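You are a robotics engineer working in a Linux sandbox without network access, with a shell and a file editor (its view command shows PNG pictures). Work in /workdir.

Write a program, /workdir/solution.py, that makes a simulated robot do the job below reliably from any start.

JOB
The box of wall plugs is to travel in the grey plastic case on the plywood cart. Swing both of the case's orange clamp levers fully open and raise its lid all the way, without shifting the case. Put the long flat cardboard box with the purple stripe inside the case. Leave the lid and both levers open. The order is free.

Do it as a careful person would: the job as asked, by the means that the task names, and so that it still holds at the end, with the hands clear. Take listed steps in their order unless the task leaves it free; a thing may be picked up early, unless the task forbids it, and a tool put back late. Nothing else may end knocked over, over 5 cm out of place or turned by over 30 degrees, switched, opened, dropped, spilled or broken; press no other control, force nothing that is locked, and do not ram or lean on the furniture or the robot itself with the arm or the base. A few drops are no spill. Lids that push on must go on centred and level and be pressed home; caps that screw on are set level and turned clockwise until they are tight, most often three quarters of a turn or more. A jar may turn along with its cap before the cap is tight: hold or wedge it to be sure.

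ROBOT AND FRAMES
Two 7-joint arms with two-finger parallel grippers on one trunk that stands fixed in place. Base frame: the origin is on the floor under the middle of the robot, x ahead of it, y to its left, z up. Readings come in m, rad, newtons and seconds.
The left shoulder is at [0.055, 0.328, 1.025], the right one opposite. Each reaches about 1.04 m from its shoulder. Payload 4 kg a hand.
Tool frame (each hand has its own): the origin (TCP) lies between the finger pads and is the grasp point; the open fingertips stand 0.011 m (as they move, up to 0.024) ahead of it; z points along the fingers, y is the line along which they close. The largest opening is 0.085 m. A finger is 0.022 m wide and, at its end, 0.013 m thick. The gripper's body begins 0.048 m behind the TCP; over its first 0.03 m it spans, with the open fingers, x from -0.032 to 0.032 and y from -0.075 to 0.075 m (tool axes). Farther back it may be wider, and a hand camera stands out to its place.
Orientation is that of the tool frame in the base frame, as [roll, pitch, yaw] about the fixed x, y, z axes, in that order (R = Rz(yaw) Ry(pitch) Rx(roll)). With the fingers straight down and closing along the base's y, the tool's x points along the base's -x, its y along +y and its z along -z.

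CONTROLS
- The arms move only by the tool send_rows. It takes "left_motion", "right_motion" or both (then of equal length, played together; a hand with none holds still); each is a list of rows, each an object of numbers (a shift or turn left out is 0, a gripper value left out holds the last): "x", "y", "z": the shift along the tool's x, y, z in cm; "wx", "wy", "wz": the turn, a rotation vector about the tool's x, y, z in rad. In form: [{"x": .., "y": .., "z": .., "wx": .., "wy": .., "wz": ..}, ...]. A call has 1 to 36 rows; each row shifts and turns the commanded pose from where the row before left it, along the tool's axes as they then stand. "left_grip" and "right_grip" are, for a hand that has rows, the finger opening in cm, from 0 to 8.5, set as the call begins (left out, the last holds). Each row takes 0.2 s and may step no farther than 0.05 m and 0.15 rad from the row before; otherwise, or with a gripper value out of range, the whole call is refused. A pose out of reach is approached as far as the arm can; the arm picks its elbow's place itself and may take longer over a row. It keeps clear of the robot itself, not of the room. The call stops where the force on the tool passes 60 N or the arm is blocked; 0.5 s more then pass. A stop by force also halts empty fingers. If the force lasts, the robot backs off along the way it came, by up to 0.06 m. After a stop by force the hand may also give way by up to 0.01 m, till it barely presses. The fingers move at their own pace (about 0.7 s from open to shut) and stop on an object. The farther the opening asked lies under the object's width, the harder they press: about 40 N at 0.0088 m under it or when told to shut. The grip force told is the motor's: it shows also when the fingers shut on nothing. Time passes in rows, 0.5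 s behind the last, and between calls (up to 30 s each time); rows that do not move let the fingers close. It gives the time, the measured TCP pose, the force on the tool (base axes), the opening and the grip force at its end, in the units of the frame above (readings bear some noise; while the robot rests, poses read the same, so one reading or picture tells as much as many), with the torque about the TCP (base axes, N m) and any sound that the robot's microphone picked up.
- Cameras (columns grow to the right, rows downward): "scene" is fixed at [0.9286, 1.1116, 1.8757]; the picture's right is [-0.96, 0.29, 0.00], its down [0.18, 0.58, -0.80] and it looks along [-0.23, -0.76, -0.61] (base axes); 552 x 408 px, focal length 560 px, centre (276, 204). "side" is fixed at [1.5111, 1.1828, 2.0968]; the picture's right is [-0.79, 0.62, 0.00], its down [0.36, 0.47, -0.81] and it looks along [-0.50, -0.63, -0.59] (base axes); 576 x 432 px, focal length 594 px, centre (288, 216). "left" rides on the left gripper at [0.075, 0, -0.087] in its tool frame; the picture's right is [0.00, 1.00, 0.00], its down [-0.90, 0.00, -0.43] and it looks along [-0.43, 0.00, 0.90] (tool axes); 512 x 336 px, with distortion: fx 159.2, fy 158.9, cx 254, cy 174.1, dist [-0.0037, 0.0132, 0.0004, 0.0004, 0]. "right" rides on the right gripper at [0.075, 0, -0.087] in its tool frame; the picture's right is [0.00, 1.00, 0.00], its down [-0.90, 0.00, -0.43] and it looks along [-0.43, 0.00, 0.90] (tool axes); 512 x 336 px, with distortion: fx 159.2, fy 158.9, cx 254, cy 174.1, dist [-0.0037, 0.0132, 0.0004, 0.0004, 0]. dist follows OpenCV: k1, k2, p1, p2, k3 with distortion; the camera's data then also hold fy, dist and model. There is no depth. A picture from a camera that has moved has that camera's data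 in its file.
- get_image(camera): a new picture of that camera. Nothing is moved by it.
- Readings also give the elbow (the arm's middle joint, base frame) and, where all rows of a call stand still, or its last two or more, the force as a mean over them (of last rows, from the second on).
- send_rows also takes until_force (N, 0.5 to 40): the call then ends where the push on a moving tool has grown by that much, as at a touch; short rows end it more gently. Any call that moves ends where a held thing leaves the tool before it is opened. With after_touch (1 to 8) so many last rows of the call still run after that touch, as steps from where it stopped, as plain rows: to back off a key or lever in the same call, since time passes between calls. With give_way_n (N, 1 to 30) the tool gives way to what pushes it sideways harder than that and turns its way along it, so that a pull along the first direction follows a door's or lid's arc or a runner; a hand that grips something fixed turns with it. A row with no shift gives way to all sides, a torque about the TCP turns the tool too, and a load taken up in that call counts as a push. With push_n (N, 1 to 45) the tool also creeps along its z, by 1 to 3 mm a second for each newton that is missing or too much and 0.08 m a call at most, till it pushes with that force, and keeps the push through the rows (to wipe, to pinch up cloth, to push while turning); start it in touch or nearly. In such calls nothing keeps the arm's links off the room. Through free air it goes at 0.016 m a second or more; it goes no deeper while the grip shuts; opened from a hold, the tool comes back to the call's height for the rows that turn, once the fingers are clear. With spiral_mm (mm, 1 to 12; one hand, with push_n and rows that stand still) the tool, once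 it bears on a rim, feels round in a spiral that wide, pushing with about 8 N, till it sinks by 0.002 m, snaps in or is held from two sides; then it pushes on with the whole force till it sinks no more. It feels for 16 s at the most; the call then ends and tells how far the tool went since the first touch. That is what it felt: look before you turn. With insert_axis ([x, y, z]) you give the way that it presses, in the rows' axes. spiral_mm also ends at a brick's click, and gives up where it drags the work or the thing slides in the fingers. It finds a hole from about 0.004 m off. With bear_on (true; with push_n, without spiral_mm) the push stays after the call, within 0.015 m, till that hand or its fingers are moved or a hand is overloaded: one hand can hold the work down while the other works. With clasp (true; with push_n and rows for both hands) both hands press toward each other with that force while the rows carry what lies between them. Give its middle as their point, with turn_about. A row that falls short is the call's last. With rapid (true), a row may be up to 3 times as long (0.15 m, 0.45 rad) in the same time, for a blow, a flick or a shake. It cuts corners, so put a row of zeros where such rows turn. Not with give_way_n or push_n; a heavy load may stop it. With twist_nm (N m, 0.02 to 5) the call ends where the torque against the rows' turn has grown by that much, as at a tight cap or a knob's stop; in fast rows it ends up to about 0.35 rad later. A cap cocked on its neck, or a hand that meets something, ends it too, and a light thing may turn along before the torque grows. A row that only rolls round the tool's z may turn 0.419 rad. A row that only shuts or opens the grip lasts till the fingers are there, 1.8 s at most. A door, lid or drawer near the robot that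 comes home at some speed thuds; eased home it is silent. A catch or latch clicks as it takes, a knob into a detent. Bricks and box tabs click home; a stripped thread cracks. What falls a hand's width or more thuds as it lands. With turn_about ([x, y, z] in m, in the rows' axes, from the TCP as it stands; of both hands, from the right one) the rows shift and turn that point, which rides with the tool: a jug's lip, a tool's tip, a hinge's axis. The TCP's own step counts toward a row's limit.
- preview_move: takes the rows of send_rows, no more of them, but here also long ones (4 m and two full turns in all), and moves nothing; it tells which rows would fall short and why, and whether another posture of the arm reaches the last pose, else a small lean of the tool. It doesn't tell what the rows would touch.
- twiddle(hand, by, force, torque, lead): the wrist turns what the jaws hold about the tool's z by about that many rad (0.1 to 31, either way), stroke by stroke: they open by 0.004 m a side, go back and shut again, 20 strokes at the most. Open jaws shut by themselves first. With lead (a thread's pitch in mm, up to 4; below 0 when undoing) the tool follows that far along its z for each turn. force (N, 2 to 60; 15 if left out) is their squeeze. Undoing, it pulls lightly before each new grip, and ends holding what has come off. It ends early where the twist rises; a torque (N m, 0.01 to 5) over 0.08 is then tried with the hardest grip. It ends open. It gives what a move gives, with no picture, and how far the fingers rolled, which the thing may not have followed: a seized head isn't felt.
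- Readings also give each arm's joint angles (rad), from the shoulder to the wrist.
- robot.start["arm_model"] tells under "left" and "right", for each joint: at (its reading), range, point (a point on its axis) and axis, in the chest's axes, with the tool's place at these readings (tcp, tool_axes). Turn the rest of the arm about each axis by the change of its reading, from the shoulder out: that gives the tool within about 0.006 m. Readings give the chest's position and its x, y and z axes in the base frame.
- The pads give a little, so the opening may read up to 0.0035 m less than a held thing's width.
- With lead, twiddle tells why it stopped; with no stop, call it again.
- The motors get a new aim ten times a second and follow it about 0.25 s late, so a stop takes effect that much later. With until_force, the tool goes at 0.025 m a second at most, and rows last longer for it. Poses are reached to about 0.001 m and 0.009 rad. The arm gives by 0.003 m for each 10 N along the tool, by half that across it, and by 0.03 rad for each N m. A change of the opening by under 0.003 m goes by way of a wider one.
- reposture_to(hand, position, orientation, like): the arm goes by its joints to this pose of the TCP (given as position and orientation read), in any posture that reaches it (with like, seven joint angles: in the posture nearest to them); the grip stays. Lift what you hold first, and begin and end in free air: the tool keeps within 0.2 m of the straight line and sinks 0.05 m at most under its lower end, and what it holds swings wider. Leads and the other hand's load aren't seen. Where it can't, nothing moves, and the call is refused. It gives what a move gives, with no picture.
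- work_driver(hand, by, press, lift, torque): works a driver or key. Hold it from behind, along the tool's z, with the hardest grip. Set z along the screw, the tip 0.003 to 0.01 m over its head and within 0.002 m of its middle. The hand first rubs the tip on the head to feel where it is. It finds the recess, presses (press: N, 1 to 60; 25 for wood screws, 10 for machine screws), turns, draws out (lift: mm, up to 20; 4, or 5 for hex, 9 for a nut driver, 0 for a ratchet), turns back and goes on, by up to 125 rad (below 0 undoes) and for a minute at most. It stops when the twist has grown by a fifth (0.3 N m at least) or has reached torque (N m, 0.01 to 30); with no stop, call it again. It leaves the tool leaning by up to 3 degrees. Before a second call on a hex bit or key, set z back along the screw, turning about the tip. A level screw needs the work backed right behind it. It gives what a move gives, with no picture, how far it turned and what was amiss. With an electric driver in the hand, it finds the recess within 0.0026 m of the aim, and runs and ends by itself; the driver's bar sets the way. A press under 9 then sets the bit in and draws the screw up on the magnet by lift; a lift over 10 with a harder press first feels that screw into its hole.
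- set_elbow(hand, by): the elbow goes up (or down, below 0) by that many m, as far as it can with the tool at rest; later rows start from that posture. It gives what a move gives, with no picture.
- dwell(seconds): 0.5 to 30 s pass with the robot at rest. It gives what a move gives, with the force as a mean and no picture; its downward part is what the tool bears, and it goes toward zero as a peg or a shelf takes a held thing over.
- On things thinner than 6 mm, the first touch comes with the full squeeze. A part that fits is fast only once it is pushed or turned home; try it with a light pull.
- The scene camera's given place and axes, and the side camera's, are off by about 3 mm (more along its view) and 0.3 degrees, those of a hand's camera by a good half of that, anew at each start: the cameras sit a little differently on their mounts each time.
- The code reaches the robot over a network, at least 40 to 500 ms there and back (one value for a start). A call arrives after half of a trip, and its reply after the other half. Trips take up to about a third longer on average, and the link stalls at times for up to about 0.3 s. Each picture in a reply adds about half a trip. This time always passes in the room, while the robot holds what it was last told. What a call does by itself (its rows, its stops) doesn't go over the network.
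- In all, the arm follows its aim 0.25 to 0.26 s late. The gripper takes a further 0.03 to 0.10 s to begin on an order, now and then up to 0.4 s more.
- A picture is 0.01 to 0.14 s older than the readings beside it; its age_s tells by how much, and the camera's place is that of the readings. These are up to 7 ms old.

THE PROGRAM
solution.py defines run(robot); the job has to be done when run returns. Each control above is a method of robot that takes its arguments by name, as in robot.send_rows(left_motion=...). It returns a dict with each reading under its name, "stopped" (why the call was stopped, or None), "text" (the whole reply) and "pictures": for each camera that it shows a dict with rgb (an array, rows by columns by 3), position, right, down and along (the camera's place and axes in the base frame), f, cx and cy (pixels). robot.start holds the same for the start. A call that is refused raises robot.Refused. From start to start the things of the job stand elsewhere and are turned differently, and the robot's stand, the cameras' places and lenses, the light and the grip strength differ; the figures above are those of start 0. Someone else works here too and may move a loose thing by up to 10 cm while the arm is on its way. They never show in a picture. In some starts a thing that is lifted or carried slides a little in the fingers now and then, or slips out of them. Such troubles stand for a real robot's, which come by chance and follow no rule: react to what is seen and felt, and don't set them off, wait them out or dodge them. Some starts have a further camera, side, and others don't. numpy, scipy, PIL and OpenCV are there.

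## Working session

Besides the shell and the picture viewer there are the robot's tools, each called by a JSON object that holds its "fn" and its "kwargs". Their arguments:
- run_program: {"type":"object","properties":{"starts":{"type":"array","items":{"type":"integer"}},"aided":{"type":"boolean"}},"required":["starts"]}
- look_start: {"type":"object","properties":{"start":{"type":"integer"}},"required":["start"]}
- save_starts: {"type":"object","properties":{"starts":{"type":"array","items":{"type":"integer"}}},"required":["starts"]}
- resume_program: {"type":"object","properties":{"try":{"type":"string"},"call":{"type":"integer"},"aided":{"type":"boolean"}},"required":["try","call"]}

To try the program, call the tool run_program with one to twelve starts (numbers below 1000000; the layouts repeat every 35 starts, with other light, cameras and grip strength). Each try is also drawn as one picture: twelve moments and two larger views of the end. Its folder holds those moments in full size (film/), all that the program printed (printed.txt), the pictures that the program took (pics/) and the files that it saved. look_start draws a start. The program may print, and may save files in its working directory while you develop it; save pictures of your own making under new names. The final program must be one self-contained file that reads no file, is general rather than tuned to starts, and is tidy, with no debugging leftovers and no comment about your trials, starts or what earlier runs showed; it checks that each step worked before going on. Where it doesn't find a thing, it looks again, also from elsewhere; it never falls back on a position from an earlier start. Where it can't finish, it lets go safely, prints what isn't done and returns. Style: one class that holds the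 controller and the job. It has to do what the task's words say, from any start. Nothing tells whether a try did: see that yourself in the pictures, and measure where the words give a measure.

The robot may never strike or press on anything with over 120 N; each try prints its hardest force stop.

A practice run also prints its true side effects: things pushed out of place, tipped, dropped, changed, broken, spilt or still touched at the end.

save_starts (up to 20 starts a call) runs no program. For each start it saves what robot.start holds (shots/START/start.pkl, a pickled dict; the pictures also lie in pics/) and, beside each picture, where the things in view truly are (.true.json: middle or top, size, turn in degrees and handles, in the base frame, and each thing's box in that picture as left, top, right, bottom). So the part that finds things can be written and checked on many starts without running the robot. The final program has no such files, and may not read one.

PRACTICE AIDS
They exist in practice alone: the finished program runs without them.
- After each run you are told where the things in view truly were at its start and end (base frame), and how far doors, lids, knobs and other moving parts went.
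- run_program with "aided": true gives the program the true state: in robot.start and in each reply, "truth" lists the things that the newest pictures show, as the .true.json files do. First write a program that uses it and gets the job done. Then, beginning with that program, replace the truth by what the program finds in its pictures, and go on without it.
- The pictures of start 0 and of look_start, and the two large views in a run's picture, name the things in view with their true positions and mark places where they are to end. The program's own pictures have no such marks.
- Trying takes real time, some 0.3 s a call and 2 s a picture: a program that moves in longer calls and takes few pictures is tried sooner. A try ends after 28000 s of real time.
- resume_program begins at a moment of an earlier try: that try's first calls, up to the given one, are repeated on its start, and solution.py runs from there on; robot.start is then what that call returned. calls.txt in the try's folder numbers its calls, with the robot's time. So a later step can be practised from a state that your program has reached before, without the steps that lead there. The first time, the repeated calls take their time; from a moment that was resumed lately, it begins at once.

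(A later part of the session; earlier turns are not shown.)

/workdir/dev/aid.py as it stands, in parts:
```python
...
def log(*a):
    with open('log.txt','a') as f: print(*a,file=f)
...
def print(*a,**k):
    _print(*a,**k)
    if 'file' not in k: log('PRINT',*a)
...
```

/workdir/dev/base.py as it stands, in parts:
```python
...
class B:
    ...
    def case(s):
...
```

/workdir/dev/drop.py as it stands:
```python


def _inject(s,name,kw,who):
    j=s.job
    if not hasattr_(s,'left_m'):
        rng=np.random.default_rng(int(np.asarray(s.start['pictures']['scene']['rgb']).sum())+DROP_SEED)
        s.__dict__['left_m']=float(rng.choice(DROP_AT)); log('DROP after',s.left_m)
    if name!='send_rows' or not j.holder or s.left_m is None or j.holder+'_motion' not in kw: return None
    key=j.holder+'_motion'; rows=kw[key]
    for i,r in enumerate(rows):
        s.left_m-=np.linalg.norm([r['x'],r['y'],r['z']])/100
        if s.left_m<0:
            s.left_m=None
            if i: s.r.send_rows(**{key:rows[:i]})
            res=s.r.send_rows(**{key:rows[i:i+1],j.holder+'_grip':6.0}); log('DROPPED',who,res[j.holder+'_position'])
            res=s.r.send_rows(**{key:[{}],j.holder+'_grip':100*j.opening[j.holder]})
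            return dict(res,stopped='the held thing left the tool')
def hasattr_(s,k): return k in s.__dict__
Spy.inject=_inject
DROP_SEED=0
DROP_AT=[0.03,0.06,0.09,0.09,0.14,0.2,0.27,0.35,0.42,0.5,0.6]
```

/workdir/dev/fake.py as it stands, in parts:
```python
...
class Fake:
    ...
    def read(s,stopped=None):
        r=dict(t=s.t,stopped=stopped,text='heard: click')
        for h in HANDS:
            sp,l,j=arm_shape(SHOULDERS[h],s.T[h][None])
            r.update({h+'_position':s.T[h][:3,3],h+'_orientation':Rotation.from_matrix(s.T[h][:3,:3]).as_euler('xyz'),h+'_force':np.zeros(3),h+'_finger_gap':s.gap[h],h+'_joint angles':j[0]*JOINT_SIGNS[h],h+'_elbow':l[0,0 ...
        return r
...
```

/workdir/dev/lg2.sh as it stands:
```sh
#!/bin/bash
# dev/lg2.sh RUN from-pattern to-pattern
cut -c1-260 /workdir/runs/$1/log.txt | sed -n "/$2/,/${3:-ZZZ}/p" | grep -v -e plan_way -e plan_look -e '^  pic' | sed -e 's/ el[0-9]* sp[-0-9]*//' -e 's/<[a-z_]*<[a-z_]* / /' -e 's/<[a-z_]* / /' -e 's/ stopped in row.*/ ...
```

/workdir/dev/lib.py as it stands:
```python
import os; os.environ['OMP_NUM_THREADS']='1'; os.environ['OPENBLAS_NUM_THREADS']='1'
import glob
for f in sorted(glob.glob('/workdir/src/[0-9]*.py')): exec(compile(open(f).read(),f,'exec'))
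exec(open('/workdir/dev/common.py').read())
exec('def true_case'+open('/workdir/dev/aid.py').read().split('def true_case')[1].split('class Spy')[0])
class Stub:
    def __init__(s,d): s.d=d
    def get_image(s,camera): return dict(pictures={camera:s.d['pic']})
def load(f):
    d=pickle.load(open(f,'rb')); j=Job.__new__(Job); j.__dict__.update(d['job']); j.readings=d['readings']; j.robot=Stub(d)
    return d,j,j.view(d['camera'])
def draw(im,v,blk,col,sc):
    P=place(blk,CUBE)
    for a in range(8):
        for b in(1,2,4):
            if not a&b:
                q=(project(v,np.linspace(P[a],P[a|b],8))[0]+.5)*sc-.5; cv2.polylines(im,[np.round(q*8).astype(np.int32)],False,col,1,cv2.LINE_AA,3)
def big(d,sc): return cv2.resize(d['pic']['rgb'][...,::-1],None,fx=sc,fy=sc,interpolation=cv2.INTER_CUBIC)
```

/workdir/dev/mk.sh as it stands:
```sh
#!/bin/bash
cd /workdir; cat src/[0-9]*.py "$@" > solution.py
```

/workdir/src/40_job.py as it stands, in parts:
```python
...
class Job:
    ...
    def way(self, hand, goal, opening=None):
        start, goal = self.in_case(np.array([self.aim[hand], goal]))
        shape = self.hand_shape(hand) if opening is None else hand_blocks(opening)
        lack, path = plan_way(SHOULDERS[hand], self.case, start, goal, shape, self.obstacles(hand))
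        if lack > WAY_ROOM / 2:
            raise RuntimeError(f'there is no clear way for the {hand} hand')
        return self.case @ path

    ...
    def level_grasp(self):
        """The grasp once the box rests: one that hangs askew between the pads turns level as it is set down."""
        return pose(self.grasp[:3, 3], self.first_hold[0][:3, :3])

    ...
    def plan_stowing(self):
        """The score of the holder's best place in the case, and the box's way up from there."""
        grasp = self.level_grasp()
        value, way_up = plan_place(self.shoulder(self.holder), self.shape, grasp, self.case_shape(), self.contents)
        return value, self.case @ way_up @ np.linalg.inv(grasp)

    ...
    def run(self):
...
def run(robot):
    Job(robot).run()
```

```bash
cd /workdir; cat > dev/t7.py <<'EOF'
exec(open('/workdir/dev/lib.py').read())
import sys
from multiprocessing import Pool
def one(run):
    L=[l.split() for l in open(run+'/log.txt') if l.startswith('  pic') and 'track_box<pick_up' in l]
    d,j,v=load(run+'/p%02d_%s.pkl'%(int(L[0][1]),L[0][2]))
    val,up=j.plan_stowing()
    if val<-2: return run[-12:]+' handover'
    P=j.way(j.holder,up[-1]@j.level_grasp())@np.linalg.inv(j.grasp)
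    return run[-12:]+' yaw %4.0f '%np.degrees(np.arctan2(j.case[1,0],j.case[0,0]))+' '.join('%.0f,%.0f,%.0f'%tuple(100*p[:3,3]) for p in P[2:-2:2])+' tilt %.0f'%np.degrees(np.arccos(P[:,2,2].min()))
if __name__=='__main__':
    with Pool(2) as p: print('\n'.join(p.map(one,sorted(glob.glob('/workdir/runs/032_*')+glob.glob('/workdir/runs/023_*')),1)))
EOF
time python3 dev/t7.py
```

```text
/023_start49 yaw -139 78,38,123 73,22,128 65,12,130 61,7,129 60,3,126 61,-1,120 60,-8,113 tilt 26
/023_start50 yaw -135 80,45,121 72,32,121 64,26,122 60,23,122 60,19,122 61,11,120 60,-3,117 tilt 15
/023_start51 yaw   49 81,35,123 80,26,123 78,19,123 77,12,122 75,4,120 73,-7,116 67,-19,111 tilt 1
/023_start52 handover
/023_start53 yaw -133 75,39,127 71,26,126 67,17,125 65,10,123 64,3,121 64,-5,119 63,-14,116 tilt 12
/023_start54 yaw -135 75,38,127 73,27,127 70,17,128 67,8,127 67,1,125 68,-4,118 65,-10,107 tilt 22
/023_start55 yaw  139 83,35,122 79,28,125 75,25,126 74,21,126 76,16,124 79,6,119 78,-9,111 tilt 1
/023_start56 yaw -136 80,35,125 72,21,128 65,16,130 62,14,129 64,12,127 67,4,121 65,-11,110 tilt 6
/023_start59 yaw  134 76,42,123 75,35,124 74,30,125 73,26,124 74,21,123 76,15,120 77,6,116 tilt 1
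/023_start61 handover
/023_start62 handover
/023_start64 yaw -135 78,38,123 77,25,128 74,13,131 71,4,130 69,-4,126 67,-10,117 64,-14,106 tilt 12
/032_start71 yaw -125 73,42,127 69,21,130 62,12,132 59,9,132 60,7,129 60,2,124 53,-9,116 tilt 17
/032_start73 yaw -135 79,38,121 76,26,128 71,17,132 67,9,132 65,3,127 64,-2,118 61,-7,108 tilt 22
/032_start74 yaw -138 80,45,120 73,27,128 66,19,133 63,18,134 63,17,132 64,11,127 62,-1,121 tilt 7
/032_start76 yaw  142 82,42,122 83,36,121 83,30,120 82,24,119 81,18,118 80,11,117 78,5,116 tilt 1
/032_start78 handover
/032_start80 yaw  135 80,38,120 79,31,121 77,26,123 77,21,123 77,15,122 77,7,121 76,-3,118 tilt 1
real	0m37.481s
user	1m7.162s
sys	0m2.595s
```

```bash
cd /workdir; sed -i 's/^DROP_SEED=.*/DROP_SEED=1/; s/^DROP_AT=.*/DROP_AT=[0.02,0.04,0.06,0.09,0.09,0.12,0.2,0.3,0.5,0.6,0.7]/' dev/drop.py; dev/mk.sh dev/aid.py dev/drop.py
```

```text
(no output)
```

{"fn": "run_program", "kwargs": {"starts": [70,72,75,79,86,88,93,97,100,101], "aided": true}}

```text
start 70: the program ran to its end; ended at 343 s after 103 calls; force stops 0; side effects: none; picture: runs/033_start70/film.png
truly, at the start (base frame, m): wiring case first catch middle [0.773, 0.098, 0.959], turned to 0.0 degrees (shut 0.0, open 80.0); wiring case second catch middle [0.623, -0.057, 0.959], turned to 0.0 degrees (shut 0.0, open 80.0); wiring case lid middle [0.796, -0.075, 0.978], turned to -0.0 degrees (shut 0.0, open 105.0); wall plug box middle [0.896, 0.372, 1.026], turned 175.0 degrees; cover cap bag middle [0.559, 0.345, 0.974]; hinge pack middle [0.546, 0.338, 0.921], turned -139.0 degrees; fittings carton middle [0.59, 0.286, 0.929], turned -139.0 degrees; lid middle [0.694, 0.281, 1.08], turned -135.0 degrees; shelf pin bag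 middle [0.578, 0.189, 0.901]; hand wipe tub middle [0.694, 0.281, 0.982], turned -135.0 degrees; spirit level middle [0.612, 0.619, 0.914], turned -132.0 degrees; wall plug middle [0.707, 0.509, 0.885], turned -85.0 degrees
truly, at the end (base frame, m): wiring case first catch middle [0.756, 0.114, 0.939], turned to 79.9 degrees (shut 0.0, open 80.0); wiring case second catch middle [0.606, -0.041, 0.939], turned to 80.0 degrees (shut 0.0, open 80.0); wiring case lid middle [0.918, -0.193, 1.106], turned to 105.0 degrees (shut 0.0, open 105.0); wall plug box middle [0.877, -0.015, 0.906], turned 159.0 degrees; wiring case top [0.797, -0.076, 0.885], turned -134.0 degrees
truly, parts that move: wiring case first catch turns from 0 (shut) to 80 (open) degrees: 0 at the start, 0 to 79.9 on the way, 79.9 at the end; wiring case second catch turns from 0 (shut) to 80 (open) degrees: 0 at the start, 0 to 80 on the way, 80 at the end; wiring case lid turns from 0 (shut) to 105 (open) degrees: -0 at the start, -0 to 105 on the way, 105 at the end; sander switch slides from 0 (shut) to 14 (open) mm: 0 at the start, 0 to 0 on the way, 0 at the end; cart front first drawer slides from 0 (shut) to 400 (open) mm: 0 at the start, 0 to 0 on the way, 0 at the end; drill driver chuck turns from 0 (shut) to 360 (open) degrees: -0 at the start, -0 to -0 on the way, -0 at the end; sander battery release key turns from 0 (shut) to 12 (open) degrees: -0 at the start, -0 to -0 on the way, -0 at the end
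Trouble: the box slipped out of the fingers.
The box is in the case; the lid and both levers are open.

start 72: the program ran to its end; ended at 309 s after 103 calls; force stops 0; side effects: none; picture: runs/033_start72/film.png
truly, at the start (base frame, m): wiring case first catch middle [0.783, -0.239, 0.959], turned to 0.0 degrees (shut 0.0, open 80.0); wiring case second catch middle [0.926, -0.076, 0.959], turned to 0.0 degrees (shut 0.0, open 80.0); wiring case lid middle [0.752, -0.067, 0.978], turned to -0.0 degrees (shut 0.0, open 105.0); wall plug box middle [0.896, 0.443, 1.026], turned 175.0 degrees; cover cap bag middle [0.559, 0.415, 0.974]; hinge pack middle [0.546, 0.408, 0.921], turned -139.0 degrees; fittings carton middle [0.59, 0.357, 0.929], turned -139.0 degrees; shelf pin bag middle [0.578, 0.259, 0.901]; lid middle [0.694, 0.352, 1.08], turned -135.0 degrees; hand wipe tub middle [0.694, 0.352, 0.982], turned -135.0 degrees
truly, at the end (base frame, m): wiring case first catch middle [0.801, -0.254, 0.939], turned to 80.0 degrees (shut 0.0, open 80.0); wiring case second catch middle [0.944, -0.092, 0.939], turned to 80.0 degrees (shut 0.0, open 80.0); wiring case lid middle [0.625, 0.045, 1.106], turned to 105.0 degrees (shut 0.0, open 105.0); wall plug box middle [0.683, -0.067, 0.906], turned -109.0 degrees; wiring case top [0.751, -0.066, 0.885], turned 49.0 degrees; cover cap bag middle [0.559, 0.415, 0.974]
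truly, parts that move: wiring case first catch turns from 0 (shut) to 80 (open) degrees: 0 at the start, 0 to 80 on the way, 80 at the end; wiring case second catch turns from 0 (shut) to 80 (open) degrees: 0 at the start, 0 to 80 on the way, 80 at the end; wiring case lid turns from 0 (shut) to 105 (open) degrees: -0 at the start, -0 to 105 on the way, 105 at the end; sander switch slides from 0 (shut) to 14 (open) mm: 0 at the start, 0 to 0 on the way, 0 at the end; sander battery release key turns from 0 (shut) to 12 (open) degrees: -0 at the start, -0 to -0 on the way, -0 at the end; drill driver chuck turns from 0 (shut) to 360 (open) degrees: -0 at the start, -0 to -0 on the way, -0 at the end
Trouble: the box slipped out of the fingers.
The box is in the case; the lid and both levers are open.

start 75: the program ran to its end; ended at 336 s after 101 calls; force stops 0; side effects: none; picture: runs/033_start75/film.png
truly, at the start (base frame, m): wiring case first catch middle [0.9, -0.149, 0.959], turned to 0.0 degrees (shut 0.0, open 80.0); wiring case second catch middle [0.754, 0.01, 0.959], turned to 0.0 degrees (shut 0.0, open 80.0); wiring case lid middle [0.726, -0.162, 0.978], turned to -0.0 degrees (shut 0.0, open 105.0); wall plug box middle [0.896, 0.372, 1.026], turned 175.0 degrees; cover cap bag middle [0.559, 0.345, 0.974]; hinge pack middle [0.546, 0.338, 0.921], turned -139.0 degrees; fittings carton middle [0.59, 0.286, 0.929], turned -139.0 degrees; lid middle [0.694, 0.281, 1.08], turned -135.0 degrees; shelf pin bag middle [0.578, 0.189, 0.901]; hand wipe tub middle [0.694, 0.281, 0.982], turned -135.0 degrees; spirit level middle [0.612, 0.619, 0.914], turned -132.0 degrees; wall plug middle [0.707, 0.509, 0.885], turned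 -85.0 degrees
truly, at the end (base frame, m): wiring case first catch middle [0.918, -0.133, 0.939], turned to 80.0 degrees (shut 0.0, open 80.0); wiring case second catch middle [0.771, 0.026, 0.939], turned to 80.0 degrees (shut 0.0, open 80.0); wiring case lid middle [0.602, -0.276, 1.106], turned to 105.0 degrees (shut 0.0, open 105.0); wall plug box middle [0.734, -0.247, 0.906], turned 136.0 degrees; wiring case top [0.725, -0.163, 0.885], turned 133.0 degrees
truly, parts that move: wiring case first catch turns from 0 (shut) to 80 (open) degrees: 0 at the start, 0 to 80 on the way, 80 at the end; wiring case second catch turns from 0 (shut) to 80 (open) degrees: 0 at the start, 0 to 80 on the way, 80 at the end; wiring case lid turns from 0 (shut) to 105 (open) degrees: -0 at the start, -0 to 105 on the way, 105 at the end; sander switch slides from 0 (shut) to 14 (open) mm: 0 at the start, 0 to 0 on the way, 0 at the end; drill driver chuck turns from 0 (shut) to 360 (open) degrees: -0 at the start, -0 to -0 on the way, -0 at the end; sander battery release key turns from 0 (shut) to 12 (open) degrees: -0 at the start, -0 to -0 on the way, -0 at the end
Trouble: the box slipped out of the fingers.
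The box is in the case; the lid and both levers are open.

start 79: the program ran to its end; ended at 734 s after 272 calls; force stops 0; side effects: none; picture: runs/033_start79/film.png
truly, at the start (base frame, m): wiring case first catch middle [0.89, -0.082, 0.959], turned to 0.0 degrees (shut 0.0, open 80.0); wiring case second catch middle [0.741, 0.074, 0.959], turned to 0.0 degrees (shut 0.0, open 80.0); wiring case lid middle [0.716, -0.098, 0.978], turned to -0.0 degrees (shut 0.0, open 105.0); wall plug box middle [0.896, 0.372, 1.026], turned 175.0 degrees; cover cap bag middle [0.559, 0.345, 0.974]; hinge pack middle [0.546, 0.338, 0.921], turned -139.0 degrees; fittings carton middle [0.59, 0.286, 0.929], turned -139.0 degrees; lid middle [0.694, 0.281, 1.08], turned -135.0 degrees; shelf pin bag middle [0.578, 0.189, 0.901]; hand wipe tub middle [0.694, 0.281, 0.982], turned -135.0 degrees; spirit level middle [0.612, 0.619, 0.914], turned -132.0 degrees; wall plug middle [0.707, 0.509, 0.885], turned -85.0 degrees
truly, at the end (base frame, m): wiring case first catch middle [0.907, -0.066, 0.939], turned to 80.0 degrees (shut 0.0, open 80.0); wiring case second catch middle [0.759, 0.09, 0.939], turned to 80.0 degrees (shut 0.0, open 80.0); wiring case lid middle [0.594, -0.215, 1.106], turned to 105.0 degrees (shut 0.0, open 105.0); wall plug box middle [0.852, 0.397, 1.022], turned 152.0 degrees; wiring case top [0.716, -0.099, 0.885], turned 133.0 degrees
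truly, parts that move: wiring case first catch turns from 0 (shut) to 80 (open) degrees: 0 at the start, 0 to 80 on the way, 80 at the end; wiring case second catch turns from 0 (shut) to 80 (open) degrees: 0 at the start, 0 to 80 on the way, 80 at the end; wiring case lid turns from 0 (shut) to 105 (open) degrees: -0 at the start, -0 to 105 on the way, 105 at the end; sander battery release key turns from 0 (shut) to 12 (open) degrees: -0 at the start, -0 to -0 on the way, -0 at the end; drill driver chuck turns from 0 (shut) to 360 (open) degrees: -0 at the start, -0 to -0 on the way, -0 at the end; sander switch slides from 0 (shut) to 14 (open) mm: 0 at the start, 0 to 0 on the way, 0 at the end; drill driver trigger slides from 0 (shut) to 8 (open) mm: -0 at the start, -0 to -0 on the way, -0 at the end
Trouble: the box slipped out of the fingers.
Trouble: the box is not to be seen.
Trouble: the box is not to be seen.
Trouble: the box is not to be seen.
Trouble: the box is not to be seen.
Trouble: there is no clear way for the left hand.
Trouble: there is no clear way for the left hand.
Trouble: the box is not to be seen.
Trouble: there is no clear way for the left hand.
Trouble: the box is not to be seen.
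Not done: the box is not in the case.

start 86: the program ran to its end; ended at 650 s after 187 calls; force stops 0; side effects: plug box was dropped, not set down; picture: runs/033_start86/film.png
truly, at the start (base frame, m): wiring case first catch middle [0.913, -0.148, 0.959], turned to 0.0 degrees (shut 0.0, open 80.0); wiring case second catch middle [0.751, -0.005, 0.959], turned to 0.0 degrees (shut 0.0, open 80.0); wiring case lid middle [0.742, -0.179, 0.978], turned to -0.0 degrees (shut 0.0, open 105.0); wall plug box middle [0.931, 0.337, 1.026], turned 175.0 degrees; cover cap bag middle [0.595, 0.309, 0.974]; hinge pack middle [0.581, 0.302, 0.921], turned -139.0 degrees; fittings carton middle [0.626, 0.251, 0.929], turned -139.0 degrees; lid middle [0.73, 0.246, 1.08], turned -135.0 degrees; shelf pin bag middle [0.613, 0.153, 0.901]; hand wipe tub middle [0.73, 0.246, 0.982], turned -135.0 degrees; spirit level middle [0.647, 0.583, 0.914], turned -132.0 degrees
truly, at the end (base frame, m): wiring case first catch middle [0.929, -0.13, 0.939], turned to 80.0 degrees (shut 0.0, open 80.0); wiring case second catch middle [0.767, 0.013, 0.939], turned to 80.0 degrees (shut 0.0, open 80.0); wiring case lid middle [0.63, -0.306, 1.106], turned to 105.0 degrees (shut 0.0, open 105.0); wall plug box middle [0.768, 0.347, 1.005], turned -167.0 degrees; wiring case top [0.741, -0.18, 0.885], turned 139.0 degrees
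truly, parts that move: wiring case first catch turns from 0 (shut) to 80 (open) degrees: 0 at the start, 0 to 80 on the way, 80 at the end; wiring case second catch turns from 0 (shut) to 80 (open) degrees: 0 at the start, 0 to 80 on the way, 80 at the end; wiring case lid turns from 0 (shut) to 105 (open) degrees: -0 at the start, -0 to 105 on the way, 105 at the end; cart front first drawer slides from 0 (shut) to 400 (open) mm: 0 at the start, 0 to 0 on the way, 0 at the end; sander battery release key turns from 0 (shut) to 12 (open) degrees: -0 at the start, -0 to -0 on the way, -0 at the end; drill driver chuck turns from 0 (shut) to 360 (open) degrees: -0 at the start, -0 to -0 on the way, -0 at the end; sander switch slides from 0 (shut) to 14 (open) mm: 0 at the start, 0 to 0 on the way, 0 at the end; drill driver trigger slides from 0 (shut) to 8 (open) mm: -0 at the start, -0 to -0 on the way, -0 at the end
Trouble: the box slipped out of the fingers.
Trouble: the fingers did not get round the box.
Trouble: the fingers did not get round the box.
Trouble: the fingers did not get round the box.
Trouble: the fingers did not get round the box.
Trouble: the fingers did not get round the box.
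Trouble: no hand gets at the box.
Trouble: the fingers did not get round the box.
Trouble: no hand gets at the box.
Trouble: no hand gets at the box.
Not done: the box is not in the case.

start 88: the program ran to its end; ended at 315 s after 98 calls; force stops 0; side effects: none; picture: runs/033_start88/film.png
truly, at the start (base frame, m): wiring case first catch middle [0.603, -0.236, 0.959], turned to 0.0 degrees (shut 0.0, open 80.0); wiring case second catch middle [0.762, -0.382, 0.959], turned to 0.0 degrees (shut 0.0, open 80.0); wiring case lid middle [0.775, -0.208, 0.978], turned to -0.0 degrees (shut 0.0, open 105.0); wall plug box middle [0.896, 0.372, 1.026], turned 175.0 degrees; cover cap bag middle [0.559, 0.345, 0.974]; hinge pack middle [0.546, 0.338, 0.921], turned -139.0 degrees; fittings carton middle [0.59, 0.286, 0.929], turned -139.0 degrees; lid middle [0.694, 0.281, 1.08], turned -135.0 degrees; shelf pin bag middle [0.578, 0.189, 0.901]; hand wipe tub middle [0.694, 0.281, 0.982], turned -135.0 degrees; spirit level middle [0.612, 0.619, 0.914], turned -132.0 degrees
truly, at the end (base frame, m): wiring case first catch middle [0.587, -0.253, 0.939], turned to 80.0 degrees (shut 0.0, open 80.0); wiring case second catch middle [0.746, -0.399, 0.939], turned to 80.0 degrees (shut 0.0, open 80.0); wiring case lid middle [0.89, -0.083, 1.106], turned to 105.0 degrees (shut 0.0, open 105.0); wall plug box middle [0.811, -0.157, 0.906], turned 155.0 degrees; wiring case top [0.776, -0.207, 0.885], turned -43.0 degrees
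truly, parts that move: wiring case first catch turns from 0 (shut) to 80 (open) degrees: 0 at the start, 0 to 80 on the way, 80 at the end; wiring case second catch turns from 0 (shut) to 80 (open) degrees: 0 at the start, 0 to 80 on the way, 80 at the end; wiring case lid turns from 0 (shut) to 105 (open) degrees: -0 at the start, -0 to 105 on the way, 105 at the end; sander switch slides from 0 (shut) to 14 (open) mm: 0 at the start, 0 to 0 on the way, 0 at the end; drill driver chuck turns from 0 (shut) to 360 (open) degrees: -0 at the start, -0 to -0 on the way, -0 at the end
Trouble: the box slipped out of the fingers.
The box is in the case; the lid and both levers are open.

start 93: the program ran to its end; ended at 347 s after 110 calls; force stops 0; side effects: none; picture: runs/033_start93/film.png
truly, at the start (base frame, m): wiring case first catch middle [0.687, -0.264, 0.959], turned to 0.0 degrees (shut 0.0, open 80.0); wiring case second catch middle [0.843, -0.414, 0.959], turned to 0.0 degrees (shut 0.0, open 80.0); wiring case lid middle [0.86, -0.24, 0.978], turned to -0.0 degrees (shut 0.0, open 105.0); wall plug box middle [0.931, 0.407, 1.026], turned 175.0 degrees; cover cap bag middle [0.595, 0.38, 0.974]; hinge pack middle [0.581, 0.373, 0.921], turned -139.0 degrees; fittings carton middle [0.626, 0.322, 0.929], turned -139.0 degrees; shelf pin bag middle [0.613, 0.224, 0.901]; lid middle [0.73, 0.317, 1.08], turned -135.0 degrees; hand wipe tub middle [0.73, 0.317, 0.982], turned -135.0 degrees
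truly, at the end (base frame, m): wiring case first catch middle [0.671, -0.281, 0.939], turned to 80.0 degrees (shut 0.0, open 80.0); wiring case second catch middle [0.826, -0.431, 0.939], turned to 79.9 degrees (shut 0.0, open 80.0); wiring case lid middle [0.977, -0.119, 1.106], turned to 105.0 degrees (shut 0.0, open 105.0); wall plug box middle [0.809, -0.16, 0.906], turned 46.0 degrees; wiring case top [0.861, -0.24, 0.885], turned -44.0 degrees
truly, parts that move: wiring case first catch turns from 0 (shut) to 80 (open) degrees: 0 at the start, 0 to 80 on the way, 80 at the end; wiring case second catch turns from 0 (shut) to 80 (open) degrees: 0 at the start, 0 to 79.9 on the way, 79.9 at the end; wiring case lid turns from 0 (shut) to 105 (open) degrees: -0 at the start, -0 to 105 on the way, 105 at the end; sander switch slides from 0 (shut) to 14 (open) mm: 0 at the start, 0 to 0 on the way, 0 at the end; sander battery release key turns from 0 (shut) to 12 (open) degrees: -0 at the start, -0 to -0 on the way, -0 at the end
Trouble: the box slipped out of the fingers.
The box is in the case; the lid and both levers are open.

start 97: the program ran to its end; ended at 770 s after 198 calls; force stops 0; side effects: plug box was dropped, not set down; picture: runs/033_start97/film.png
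truly, at the start (base frame, m): wiring case first catch middle [0.951, -0.208, 0.959], turned to 0.0 degrees (shut 0.0, open 80.0); wiring case second catch middle [0.808, -0.046, 0.959], turned to 0.0 degrees (shut 0.0, open 80.0); wiring case lid middle [0.777, -0.217, 0.978], turned to -0.0 degrees (shut 0.0, open 105.0); wall plug box middle [0.896, 0.372, 1.026], turned 175.0 degrees; cover cap bag middle [0.559, 0.345, 0.974]; hinge pack middle [0.546, 0.338, 0.921], turned -139.0 degrees; fittings carton middle [0.59, 0.286, 0.929], turned -139.0 degrees; lid middle [0.694, 0.281, 1.08], turned -135.0 degrees; shelf pin bag middle [0.578, 0.189, 0.901]; hand wipe tub middle [0.694, 0.281, 0.982], turned -135.0 degrees; spirit level middle [0.612, 0.619, 0.914], turned -132.0 degrees; wall plug middle [0.707, 0.509, 0.885], turned -85.0 degrees
truly, at the end (base frame, m): wiring case first catch middle [0.969, -0.192, 0.939], turned to 80.0 degrees (shut 0.0, open 80.0); wiring case second catch middle [0.826, -0.03, 0.939], turned to 80.0 degrees (shut 0.0, open 80.0); wiring case lid middle [0.65, -0.329, 1.106], turned to 105.0 degrees (shut 0.0, open 105.0); wall plug box middle [0.73, 0.126, 0.91], turned -161.0 degrees; wiring case top [0.776, -0.218, 0.885], turned 131.0 degrees
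truly, parts that move: wiring case first catch turns from 0 (shut) to 80 (open) degrees: 0 at the start, 0 to 80 on the way, 80 at the end; wiring case second catch turns from 0 (shut) to 80 (open) degrees: 0 at the start, 0 to 80 on the way, 80 at the end; wiring case lid turns from 0 (shut) to 105 (open) degrees: -0 at the start, -0 to 105 on the way, 105 at the end; sander switch slides from 0 (shut) to 14 (open) mm: 0 at the start, 0 to 0 on the way, 0 at the end; sander battery release key turns from 0 (shut) to 12 (open) degrees: -0 at the start, -0 to -0 on the way, -0 at the end; drill driver chuck turns from 0 (shut) to 360 (open) degrees: -0 at the start, -0 to -0 on the way, -0 at the end
Trouble: the box slipped out of the fingers.
Trouble: the fingers did not get round the box.
Trouble: the fingers did not get round the box.
Trouble: the fingers did not get round the box.
Trouble: the fingers did not get round the box.
Trouble: the fingers did not get round the box.
Trouble: no hand gets at the box.
Trouble: no hand gets at the box.
Trouble: no hand gets at the box.
Trouble: no hand gets at the box.
Not done: the box is not in the case.

start 100: the program ran to its end; ended at 383 s after 114 calls; force stops 0; side effects: none; picture: runs/033_start100/film.png
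truly, at the start (base frame, m): wiring case first catch middle [0.872, -0.128, 0.959], turned to 0.0 degrees (shut 0.0, open 80.0); wiring case second catch middle [0.715, 0.02, 0.959], turned to 0.0 degrees (shut 0.0, open 80.0); wiring case lid middle [0.699, -0.154, 0.978], turned to -0.0 degrees (shut 0.0, open 105.0); wall plug box middle [0.896, 0.372, 1.026], turned 175.0 degrees; cover cap bag middle [0.559, 0.345, 0.974]; hinge pack middle [0.546, 0.338, 0.921], turned -139.0 degrees; fittings carton middle [0.59, 0.286, 0.929], turned -139.0 degrees; lid middle [0.694, 0.281, 1.08], turned -135.0 degrees; shelf pin bag middle [0.578, 0.189, 0.901]; hand wipe tub middle [0.694, 0.281, 0.982], turned -135.0 degrees; spirit level middle [0.612, 0.619, 0.914], turned -132.0 degrees; wiring case middle [0.699, -0.154, 0.922], turned 137.0 degrees; wall plug middle [0.707, 0.509, 0.885], turned -85.0 degrees
truly, at the end (base frame, m): wiring case first catch middle [0.888, -0.111, 0.939], turned to 80.0 degrees (shut 0.0, open 80.0); wiring case second catch middle [0.728, 0.034, 0.95], turned to 51.2 degrees (shut 0.0, open 80.0); wiring case lid middle [0.583, -0.276, 1.106], turned to 105.0 degrees (shut 0.0, open 105.0); wall plug box middle [0.66, -0.195, 0.906], turned 148.0 degrees; wiring case top [0.699, -0.154, 0.885], turned 137.0 degrees
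truly, parts that move: wiring case first catch turns from 0 (shut) to 80 (open) degrees: 0 at the start, 0 to 80 on the way, 80 at the end; wiring case second catch turns from 0 (shut) to 80 (open) degrees: 0 at the start, 0 to 80 on the way, 51.2 at the end; wiring case lid turns from 0 (shut) to 105 (open) degrees: -0 at the start, -0 to 105 on the way, 105 at the end; drill driver chuck turns from 0 (shut) to 360 (open) degrees: -0 at the start, -0 to -0 on the way, -0 at the end; cart front first drawer slides from 0 (shut) to 400 (open) mm: 0 at the start, 0 to 0 on the way, 0 at the end; sander battery release key turns from 0 (shut) to 12 (open) degrees: -0 at the start, -0 to -0 on the way, -0 at the end; sander switch slides from 0 (shut) to 14 (open) mm: 0 at the start, 0 to 0 on the way, 0 at the end
Trouble: the box slipped out of the fingers.
The box is in the case; the lid and both levers are open.

start 101: the program ran to its end; ended at 374 s after 110 calls; force stops 0; side effects: none; picture: runs/033_start101/film.png
truly, at the start (base frame, m): wiring case first catch middle [0.674, -0.228, 0.959], turned to 0.0 degrees (shut 0.0, open 80.0); wiring case second catch middle [0.824, -0.384, 0.959], turned to 0.0 degrees (shut 0.0, open 80.0); wiring case lid middle [0.848, -0.211, 0.978], turned to -0.0 degrees (shut 0.0, open 105.0); wall plug box middle [0.931, 0.407, 1.026], turned 175.0 degrees; cover cap bag middle [0.595, 0.38, 0.974]; hinge pack middle [0.581, 0.373, 0.921], turned -139.0 degrees; fittings carton middle [0.626, 0.322, 0.929], turned -139.0 degrees; shelf pin bag middle [0.613, 0.224, 0.901]; lid middle [0.73, 0.317, 1.08], turned -135.0 degrees; hand wipe tub middle [0.73, 0.317, 0.982], turned -135.0 degrees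; wiring case middle [0.849, -0.211, 0.922], turned -46.0 degrees
truly, at the end (base frame, m): wiring case first catch middle [0.657, -0.245, 0.939], turned to 80.0 degrees (shut 0.0, open 80.0); wiring case second catch middle [0.807, -0.401, 0.939], turned to 79.9 degrees (shut 0.0, open 80.0); wiring case lid middle [0.97, -0.094, 1.106], turned to 105.0 degrees (shut 0.0, open 105.0); wall plug box middle [0.798, -0.128, 0.906], turned 44.0 degrees; wiring case top [0.849, -0.211, 0.885], turned -46.0 degrees
truly, parts that move: wiring case first catch turns from 0 (shut) to 80 (open) degrees: 0 at the start, 0 to 80 on the way, 80 at the end; wiring case second catch turns from 0 (shut) to 80 (open) degrees: 0 at the start, 0 to 79.9 on the way, 79.9 at the end; wiring case lid turns from 0 (shut) to 105 (open) degrees: -0 at the start, -0 to 105 on the way, 105 at the end; sander switch slides from 0 (shut) to 14 (open) mm: 0 at the start, 0 to 0 on the way, 0 at the end; drill driver chuck turns from 0 (shut) to 360 (open) degrees: -0 at the start, -0 to -0 on the way, -0 at the end
Trouble: the box slipped out of the fingers.
The box is in the case; the lid and both levers are open.
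```

```bash
cd /workdir; grep -h DROPPED runs/033_*/log.txt; dev/lg2.sh 033_start100 "DROPPED" | cut -c1-200 | head -40; cat dev/drops.py; python3 dev/drops.py '033_start*'
```

```text
DROPPED go<set_down<stow_box [0.76, 0.079, 1.2393]
DROPPED pick_up<stow_box<work [0.8652, 0.4133, 1.1379]
DROPPED go<set_down<stow_box [0.827, 0.3791, 1.1769]
DROPPED go<hand_over<stow_box [0.676, 0.1767, 1.3398]
DROPPED pick_up<stow_box<work [0.8785, 0.375, 1.0802]
DROPPED go<set_down<stow_box [0.7894, 0.2918, 1.2361]
DROPPED go<set_down<stow_box [0.7604, 0.3082, 1.2838]
DROPPED pick_up<stow_box<work [0.8433, 0.3771, 1.1326]
DROPPED pick_up<stow_box<work [0.8919, 0.4115, 1.0687]
DROPPED go<set_down<stow_box [0.7243, 0.1501, 1.2864]
DROPPED go [0.76, 0.079, 1.2393]
232.2 l go 30 [211 117 360] F [ 0.4  0.6 -0.7] g44/0N arms300 dev377  C[2.2 0.0 0.3] [0.757, 0.088, 0.904] 172.0 8 inhand [  14   11 -316]
233.5 l grip 1 [211 117 360] F [ 0.4  0.3 -1.1] g60/0N arms300 dev0  C[2.2 0.0 0.3] [0.757, 0.088, 0.904] 172.0 8
PRINT Trouble: the box slipped out of the fingers.
240.8 l rest 28 [358 753 451] F [ 0.  -1.1 -0.2] g60/0N arms300 dev2  C[2.2 0.0 0.3] [0.757, 0.088, 0.904] 172.0 8
    > spot_case 0.31 2.7s
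    > fit_edges 0.59 [-1.3 -5.8 8.5|0.0 0.0 1.6] 0.3s
    > lid_angle 108 0.3s
    > spot_box 0.65 [755.7 75.4 905.5|-3.8 0.0 174.8] 2.0s
255.3 l go 29 [ 46 148 225] F [ 0.1 -0.   0.6] g60/0N arms300 dev2  C[2.2 0.0 0.3] [0.757, 0.088, 0.904] 172.0 8
262.5 l go 22 [245 285 275] F [ 1.4 -0.2  0.3] g60/0N arms300 dev1  C[2.2 0.0 0.3] [0.757, 0.088, 0.904] 172.0 8
    > measure_box 0.72 [758.2 83.9 903.5|0.3 -0.0 172.4] flat 9.1s
    > spot_box 0.00 [0.0 0.0 880.0|0.0 0.0 0.0] 0.0s
279.6 l go 22 [121 220 277] F [-0.  -0.3 -0.3] g60/0N arms300 dev2  C[2.2 0.0 0.3] [0.757, 0.088, 0.904] 172.0 8
    > spot_box 0.92 [760.5 85.2 894.5|-5.0 0.3 172.4] 1.2s
288.9 l go 26 [113 196 281] F [-0.3  0.1 -0.1] g60/0N arms300 dev1  C[2.2 0.0 0.3] [0.757, 0.088, 0.904] 172.0 8
295.9 l go 20 [268 279 276] F [ 0.3 -0.6  0.3] g60/0N arms300 dev1  C[2.2 0.0 0.3] [0.757, 0.088, 0.904] 172.0 8
    > measure_box 0.83 [757.7 83.7 902.9|0.8 -0.1 172.3] flat 8.3s
    > plan_offer -22.7 (-42,46) 0.5s
    > plan_offer -22.6 (-42,45) 0.5s
    > plan_grasp -7.2 (51,60) 2.9s
312.7 l go 6 [246 336 372] F [-0.1  0.3 -0.4] g60/0N arms300 dev1  C[2.2 0.0 0.3] [0.757, 0.088, 0.904] 172.0 8
317.8 l go 17 [225 108 242] F [-0.5 -0.6  0.5] g85/0N arms300 dev2  C[2.2 0.0 0.3] [0.757, 0.088, 0.904] 172.0 8
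    > fit_box 0.91 [-0.3 1.0 -3.8|0.0 -0.0 0.7] 0.6s
324.4 l take 23 [237  95 134] F [ 0.3 -0.4  0.5] g85/0N arms300 dev1  C[2.2 0.0 0.3] [0.757, 0.088, 0.904] 172.0 8
329.6 l take 22 [248  80  31] F [0.1 0.4 0.3] g85/0N arms300 dev2  C[2.2 0.0 0.3] [0.757, 0.088, 0.904] 172.0 8
331.5 l grip 1 [247  80  32] F [0.2 0.3 0.3] g50/14N arms300 dev2  C[2.2 0.0 0.3] [0.757, 0.087, 0.907] 172.0 2
337.7 l pick_up 23 [226 109 238] F [ 0.1  0.1 -0.3] g50/14N arms300 dev1  C[2.2 0.0 0.3] [0.722, 0.091, 1.112] 172.0 1 inhand [-1  1  5]
    > slide_between 0.98 [-0.0 0.0 -0.4|0.0 -0.4 0.0] 0.8s
    > plan_place -2.2 1.2s
    > plan_grasp -42.7 (-52,34) 3.4s
351.3 l go 30 [-51 -14 146] F [-0.4  0.2 -0.4] g49/13N arms300 dev3  C[2.2 0.0 0.3] [0.627, -0.173, 1.015] 148.0 5 inhand [-2  1  1]
    > slide_between 0.91 [-0.7 0.0 -5.2|0.0 -4.5 0.0] 0.7s
357.4 l set_down 19 [-48 -37  84] F [-0.4 -0.2 -1.2] g49/13N arms300 dev1  C[2.2 0.0 0.3] [0.646, -0.186, 0.953] 148.0 5 inhand [-1  1  6]
361.9 l set_down 19 [-44 -52  32] F [ 0.9  0.8 -0.1] g49/13N arms300 dev14  C[2.2 0.0 0.3] [0.66, -0.195, 0.906] 148.0 0 inhand [ 1  0 10] STOP
363.1 l grip 1 [-44 -52  32] F [ 0.2 -0.6 -0.6] g60/0N arms300 dev0  C[2.2 0.0 0.3] [0.66, -0.195, 0.906] 148.0 0
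366.2 l set_down 11 [-52 -16 148] F [-0.7 -1.  -0.8] g60/0N arms300 dev1  C[2.2 0.0 0.3] [0.66, -0.195, 0.906] 148.0 0
373.3 l go 23 [  6 165 270] F [-0.3 -0.3  0. ] g60/0N arms300 dev1  C[2.2 0.0 0.3] [0.66, -0.195, 0.906] 148.0 0
    > fit_edges 0.70 [-3.0 -1.4 -6.6|0.0 0.0 0.2] 0.3s
    > fit_box 0.96 [3.3 0.7 8.7|-0.0 -0.0 0.3] 0.7s
import sys,glob,pickle,numpy as np,cv2,re
exec(open('/workdir/dev/lib.py').read())
tiles=[]
for run in sorted(glob.glob('/workdir/runs/'+sys.argv[1]),key=lambda d:int(d.split('start')[-1])):
    L=open(run+'/log.txt').read().split('\n')
    i=[k for k,l in enumerate(L) if 'DROPPED' in l]
    if not i: print(run,'no drop'); continue
    pics=[l.split() for l in L[i[0]:] if l.startswith('  pic')]
    a=[p for p in pics if p[2]=='scene'][0]; b=[p for p in pics if p[2] in HANDS]
    row=[]
    for p in [a]+b[:1]:
        d=pickle.load(open(run+'/p%02d_%s.pkl'%(int(p[1]),p[2]),'rb')); t=d['truth']['wall plug box']
        v=view_of(d['pic'],np.zeros((0,4,4))); c=project(v,np.array([t['centre']]))[0][0]
        r=70 if p[2]=='scene' else 85
        im=cv2.getRectSubPix(d['pic']['rgb'],(2*r,2*r),(float(c[0]),float(c[1]))); im=cv2.resize(im,(240,240),interpolation=cv2.INTER_CUBIC)
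        cv2.putText(im,run.split('start')[-1]+' '+p[1],(3,14),0,0.5,(255,255,0)); row.append(im)
    if len(row)<2: row.append(0*row[0])
    print(run[-12:],L[0],L[i[0]][8:],t['centre'],t['yaw'],t['tilt'])
    tiles.append(np.hstack(row))
while len(tiles)%3: tiles.append(0*tiles[0])
cv2.imwrite('/workdir/view/drops.png',np.vstack([np.hstack(tiles[i:i+3]) for i in range(0,len(tiles),3)])[...,::-1])
print(t)
/033_start70 DROP after 0.12 go<set_down<stow_box [0.827, 0.3791, 1.1769] [0.862, 0.37, 1.021] -177.0 7
/033_start72 DROP after 0.6 go<hand_over<stow_box [0.676, 0.1767, 1.3398] [0.689, -0.07, 0.906] -112.0 0
/033_start75 DROP after 0.04 pick_up<stow_box<work [0.8785, 0.375, 1.0802] [0.886, 0.374, 1.026] 175.0 0
/033_start79 DROP after 0.3 go<set_down<stow_box [0.7894, 0.2918, 1.2361] [0.852, 0.397, 1.022] 152.0 172
/033_start86 DROP after 0.3 go<set_down<stow_box [0.7604, 0.3082, 1.2838] [0.768, 0.347, 1.005] -167.0 16
/033_start88 DROP after 0.09 pick_up<stow_box<work [0.8433, 0.3771, 1.1326] [0.88, 0.379, 1.019] 165.0 7
/033_start93 DROP after 0.02 pick_up<stow_box<work [0.8919, 0.4115, 1.0687] [0.926, 0.41, 1.026] 173.0 0
/033_start97 DROP after 0.5 go<set_down<stow_box [0.7243, 0.1501, 1.2864] [0.73, 0.126, 0.91] -161.0 87
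033_start100 DROP after 0.5 go<set_down<stow_box [0.76, 0.079, 1.2393] [0.757, 0.088, 0.904] 172.0 8
033_start101 DROP after 0.09 pick_up<stow_box<work [0.8652, 0.4133, 1.1379] [0.901, 0.409, 1.021] 175.0 7
{'name': 'wall plug box', 'centre': [0.901, 0.409, 1.021], 'size': [0.175, 0.05, 0.042], 'yaw': 175.0, 'tilt': 7, 'foot_top_z': [0.989, 1.052]}
```

View /workdir/view/drops.png

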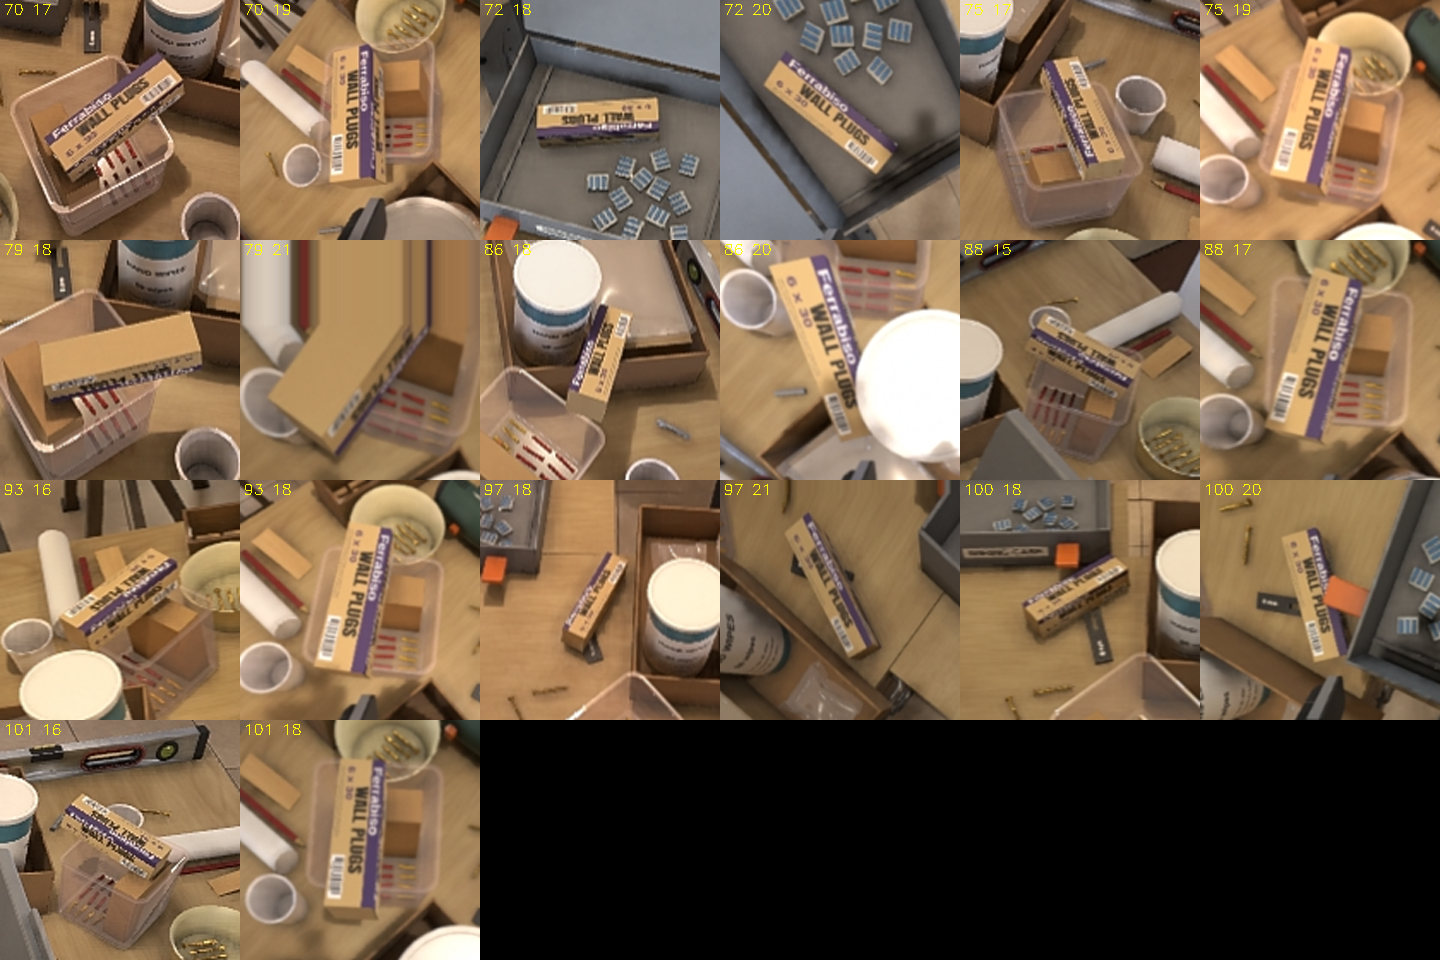

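```bash
cd /workdir; for r in 86 97; do dev/lg2.sh 033_start$r "DROPPED" | grep -E "take|measure_box|plan_offer|plan_grasp|grip|fit_box" | cut -c1-170 | head -24; echo; done; grep -A0 -E "^ *2[2-4][0-9]\.[0-9] " runs/033_start100/log.txt | grep -o "\[[0-9.]*, [0-9.]*, 105.0\]"
```

```text
218.4 l grip 1 [379 308 404] F [-0.3  0.2  0.8] g60/0N arms300 dev0  C[1.7 -0.1 0.0] [0.768, 0.347, 1.005] -167.0 16
    > measure_box 0.75 [768.1 347.8 1006.4|22.0 0.7 -165.8] flat 9.0s
    > plan_offer -3.3 (-41,46) 0.4s
    > plan_offer -5.2 (-52,39) 0.4s
    > plan_grasp -5.2 (-18,50) 3.0s
    > plan_grasp -3.8 (-52,54) 2.6s
    > fit_box 0.93 [0.8 -0.7 -3.8|-0.0 0.0 0.4] 0.6s
270.0 l take 25 [374 360 219] F [0.  0.6 1.3] g85/0N arms300 dev90  C[1.7 -0.1 0.0] [0.768, 0.347, 1.005] -167.0 16 STOP
271.2 l take 2 [368 361 237] F [-0.5 -0.7  0.4] g85/0N arms300 dev1  C[1.7 -0.1 0.0] [0.768, 0.347, 1.005] -167.0 16
    > measure_box 0.75 [767.9 348.1 1006.2|21.7 1.1 -165.7] flat 8.7s
    > plan_offer -6.3 (-52,46) 0.4s
    > plan_offer -7.0 (-52,39) 0.5s
    > plan_grasp -4.9 (44,49) 2.9s
    > fit_box 0.92 [0.5 -2.6 -1.3|0.0 0.0 1.1] 0.6s
320.1 l take 25 [433 314 201] F [1.9 0.7 0.1] g85/0N arms300 dev50  C[1.7 -0.1 0.0] [0.768, 0.347, 1.005] -167.0 16 STOP
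322.1 l take 6 [416 326 257] F [ 1.  -0.1 -0.2] g85/0N arms300 dev1  C[1.7 -0.1 0.0] [0.768, 0.347, 1.005] -167.0 16
    > measure_box 0.78 [768.4 348.3 1004.9|20.1 1.5 -165.4] flat 7.5s
    > plan_offer -6.3 (-52,45) 0.4s
    > plan_offer -7.0 (-52,39) 0.4s
    > plan_grasp -6.1 (-52,75) 2.9s
    > fit_box 0.93 [-0.0 -1.1 -0.9|0.0 0.0 -0.5] 0.6s
370.5 l take 25 [344 377 219] F [0.1 1.2 1. ] g85/0N arms300 dev103  C[1.7 -0.1 0.0] [0.768, 0.347, 1.005] -167.0 16 STOP
371.4 l take 1 [343 380 226] F [ 0.5 -0.6  0.4] g85/0N arms300 dev0  C[1.7 -0.1 0.0] [0.768, 0.347, 1.005] -167.0 16
    > measure_box 0.79 [767.9 347.7 1006.2|22.4 0.9 -165.5] flat 8.7s

240.7 l grip 1 [203 309 406] F [-1.2  0.5 -0.3] g60/0N arms300 dev0  C[0.6 -1.6 0.2] [0.73, 0.126, 0.91] -161.0 87
    > measure_box 0.89 [733.8 129.8 909.6|3.5 0.7 -160.9] SIDE 8.0s
    > plan_offer -5.3 (-52,56) 0.3s
    > plan_offer -5.2 (-52,55) 0.4s
    > plan_grasp -8.2 (13,44) 2.9s
    > plan_grasp -4.2 (-52,51) 2.4s
    > fit_box 0.93 [0.1 1.5 -3.8|0.0 0.0 0.2] 0.6s
300.0 l take 22 [194 290 149] F [-0.4 -0.3  0. ] g85/0N arms300 dev2  C[0.6 -1.6 0.2] [0.73, 0.126, 0.91] -161.0 87
304.7 l take 22 [206 285  78] F [ 0.1 -0.1  0.5] g85/0N arms300 dev28  C[0.6 -1.6 0.2] [0.73, 0.126, 0.91] -161.0 87 STOP
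309.2 l take 18 [177 300 252] F [ 0.6 -0.  -0.6] g85/0N arms300 dev2  C[0.6 -1.6 0.2] [0.73, 0.126, 0.91] -161.0 87
    > measure_box 0.88 [733.5 129.3 909.8|3.4 0.6 -160.8] SIDE 8.3s
    > plan_offer -5.3 (-52,55) 0.3s
    > plan_offer -5.2 (-52,55) 0.3s
    > plan_grasp -7.0 (-50,68) 2.9s
    > plan_grasp -4.2 (-52,51) 1.8s
    > fit_box 0.93 [0.3 1.2 -3.3|-0.0 0.0 -0.1] 0.6s
369.4 l take 22 [134 317 138] F [-0.7  0.2  0.2] g85/0N arms300 dev2  C[0.6 -1.6 0.2] [0.73, 0.126, 0.91] -161.0 87
371.9 l take 22 [139 316 112] F [-0.4  0.6  1.9] g85/0N arms300 dev75  C[0.6 -1.6 0.2] [0.73, 0.126, 0.91] -161.0 87 STOP
375.4 l take 13 [118 320 239] F [ 0.1  0.  -0.3] g85/0N arms300 dev1  C[0.6 -1.6 0.2] [0.73, 0.126, 0.91] -161.0 87
    > measure_box 0.88 [734.8 128.2 904.6|4.2 0.7 -160.6] SIDE 8.0s
    > plan_offer -8.6 (-46,42) 0.4s
    > plan_offer -8.6 (-46,43) 0.3s
    > plan_grasp -10.8 (-40,44) 2.9s
    > plan_grasp -4.0 (-52,51) 2.5s

[80.0, 80.0, 105.0]
[80.0, 79.3, 105.0]
[80.0, 79.3, 105.0]
[80.0, 79.3, 105.0]
```

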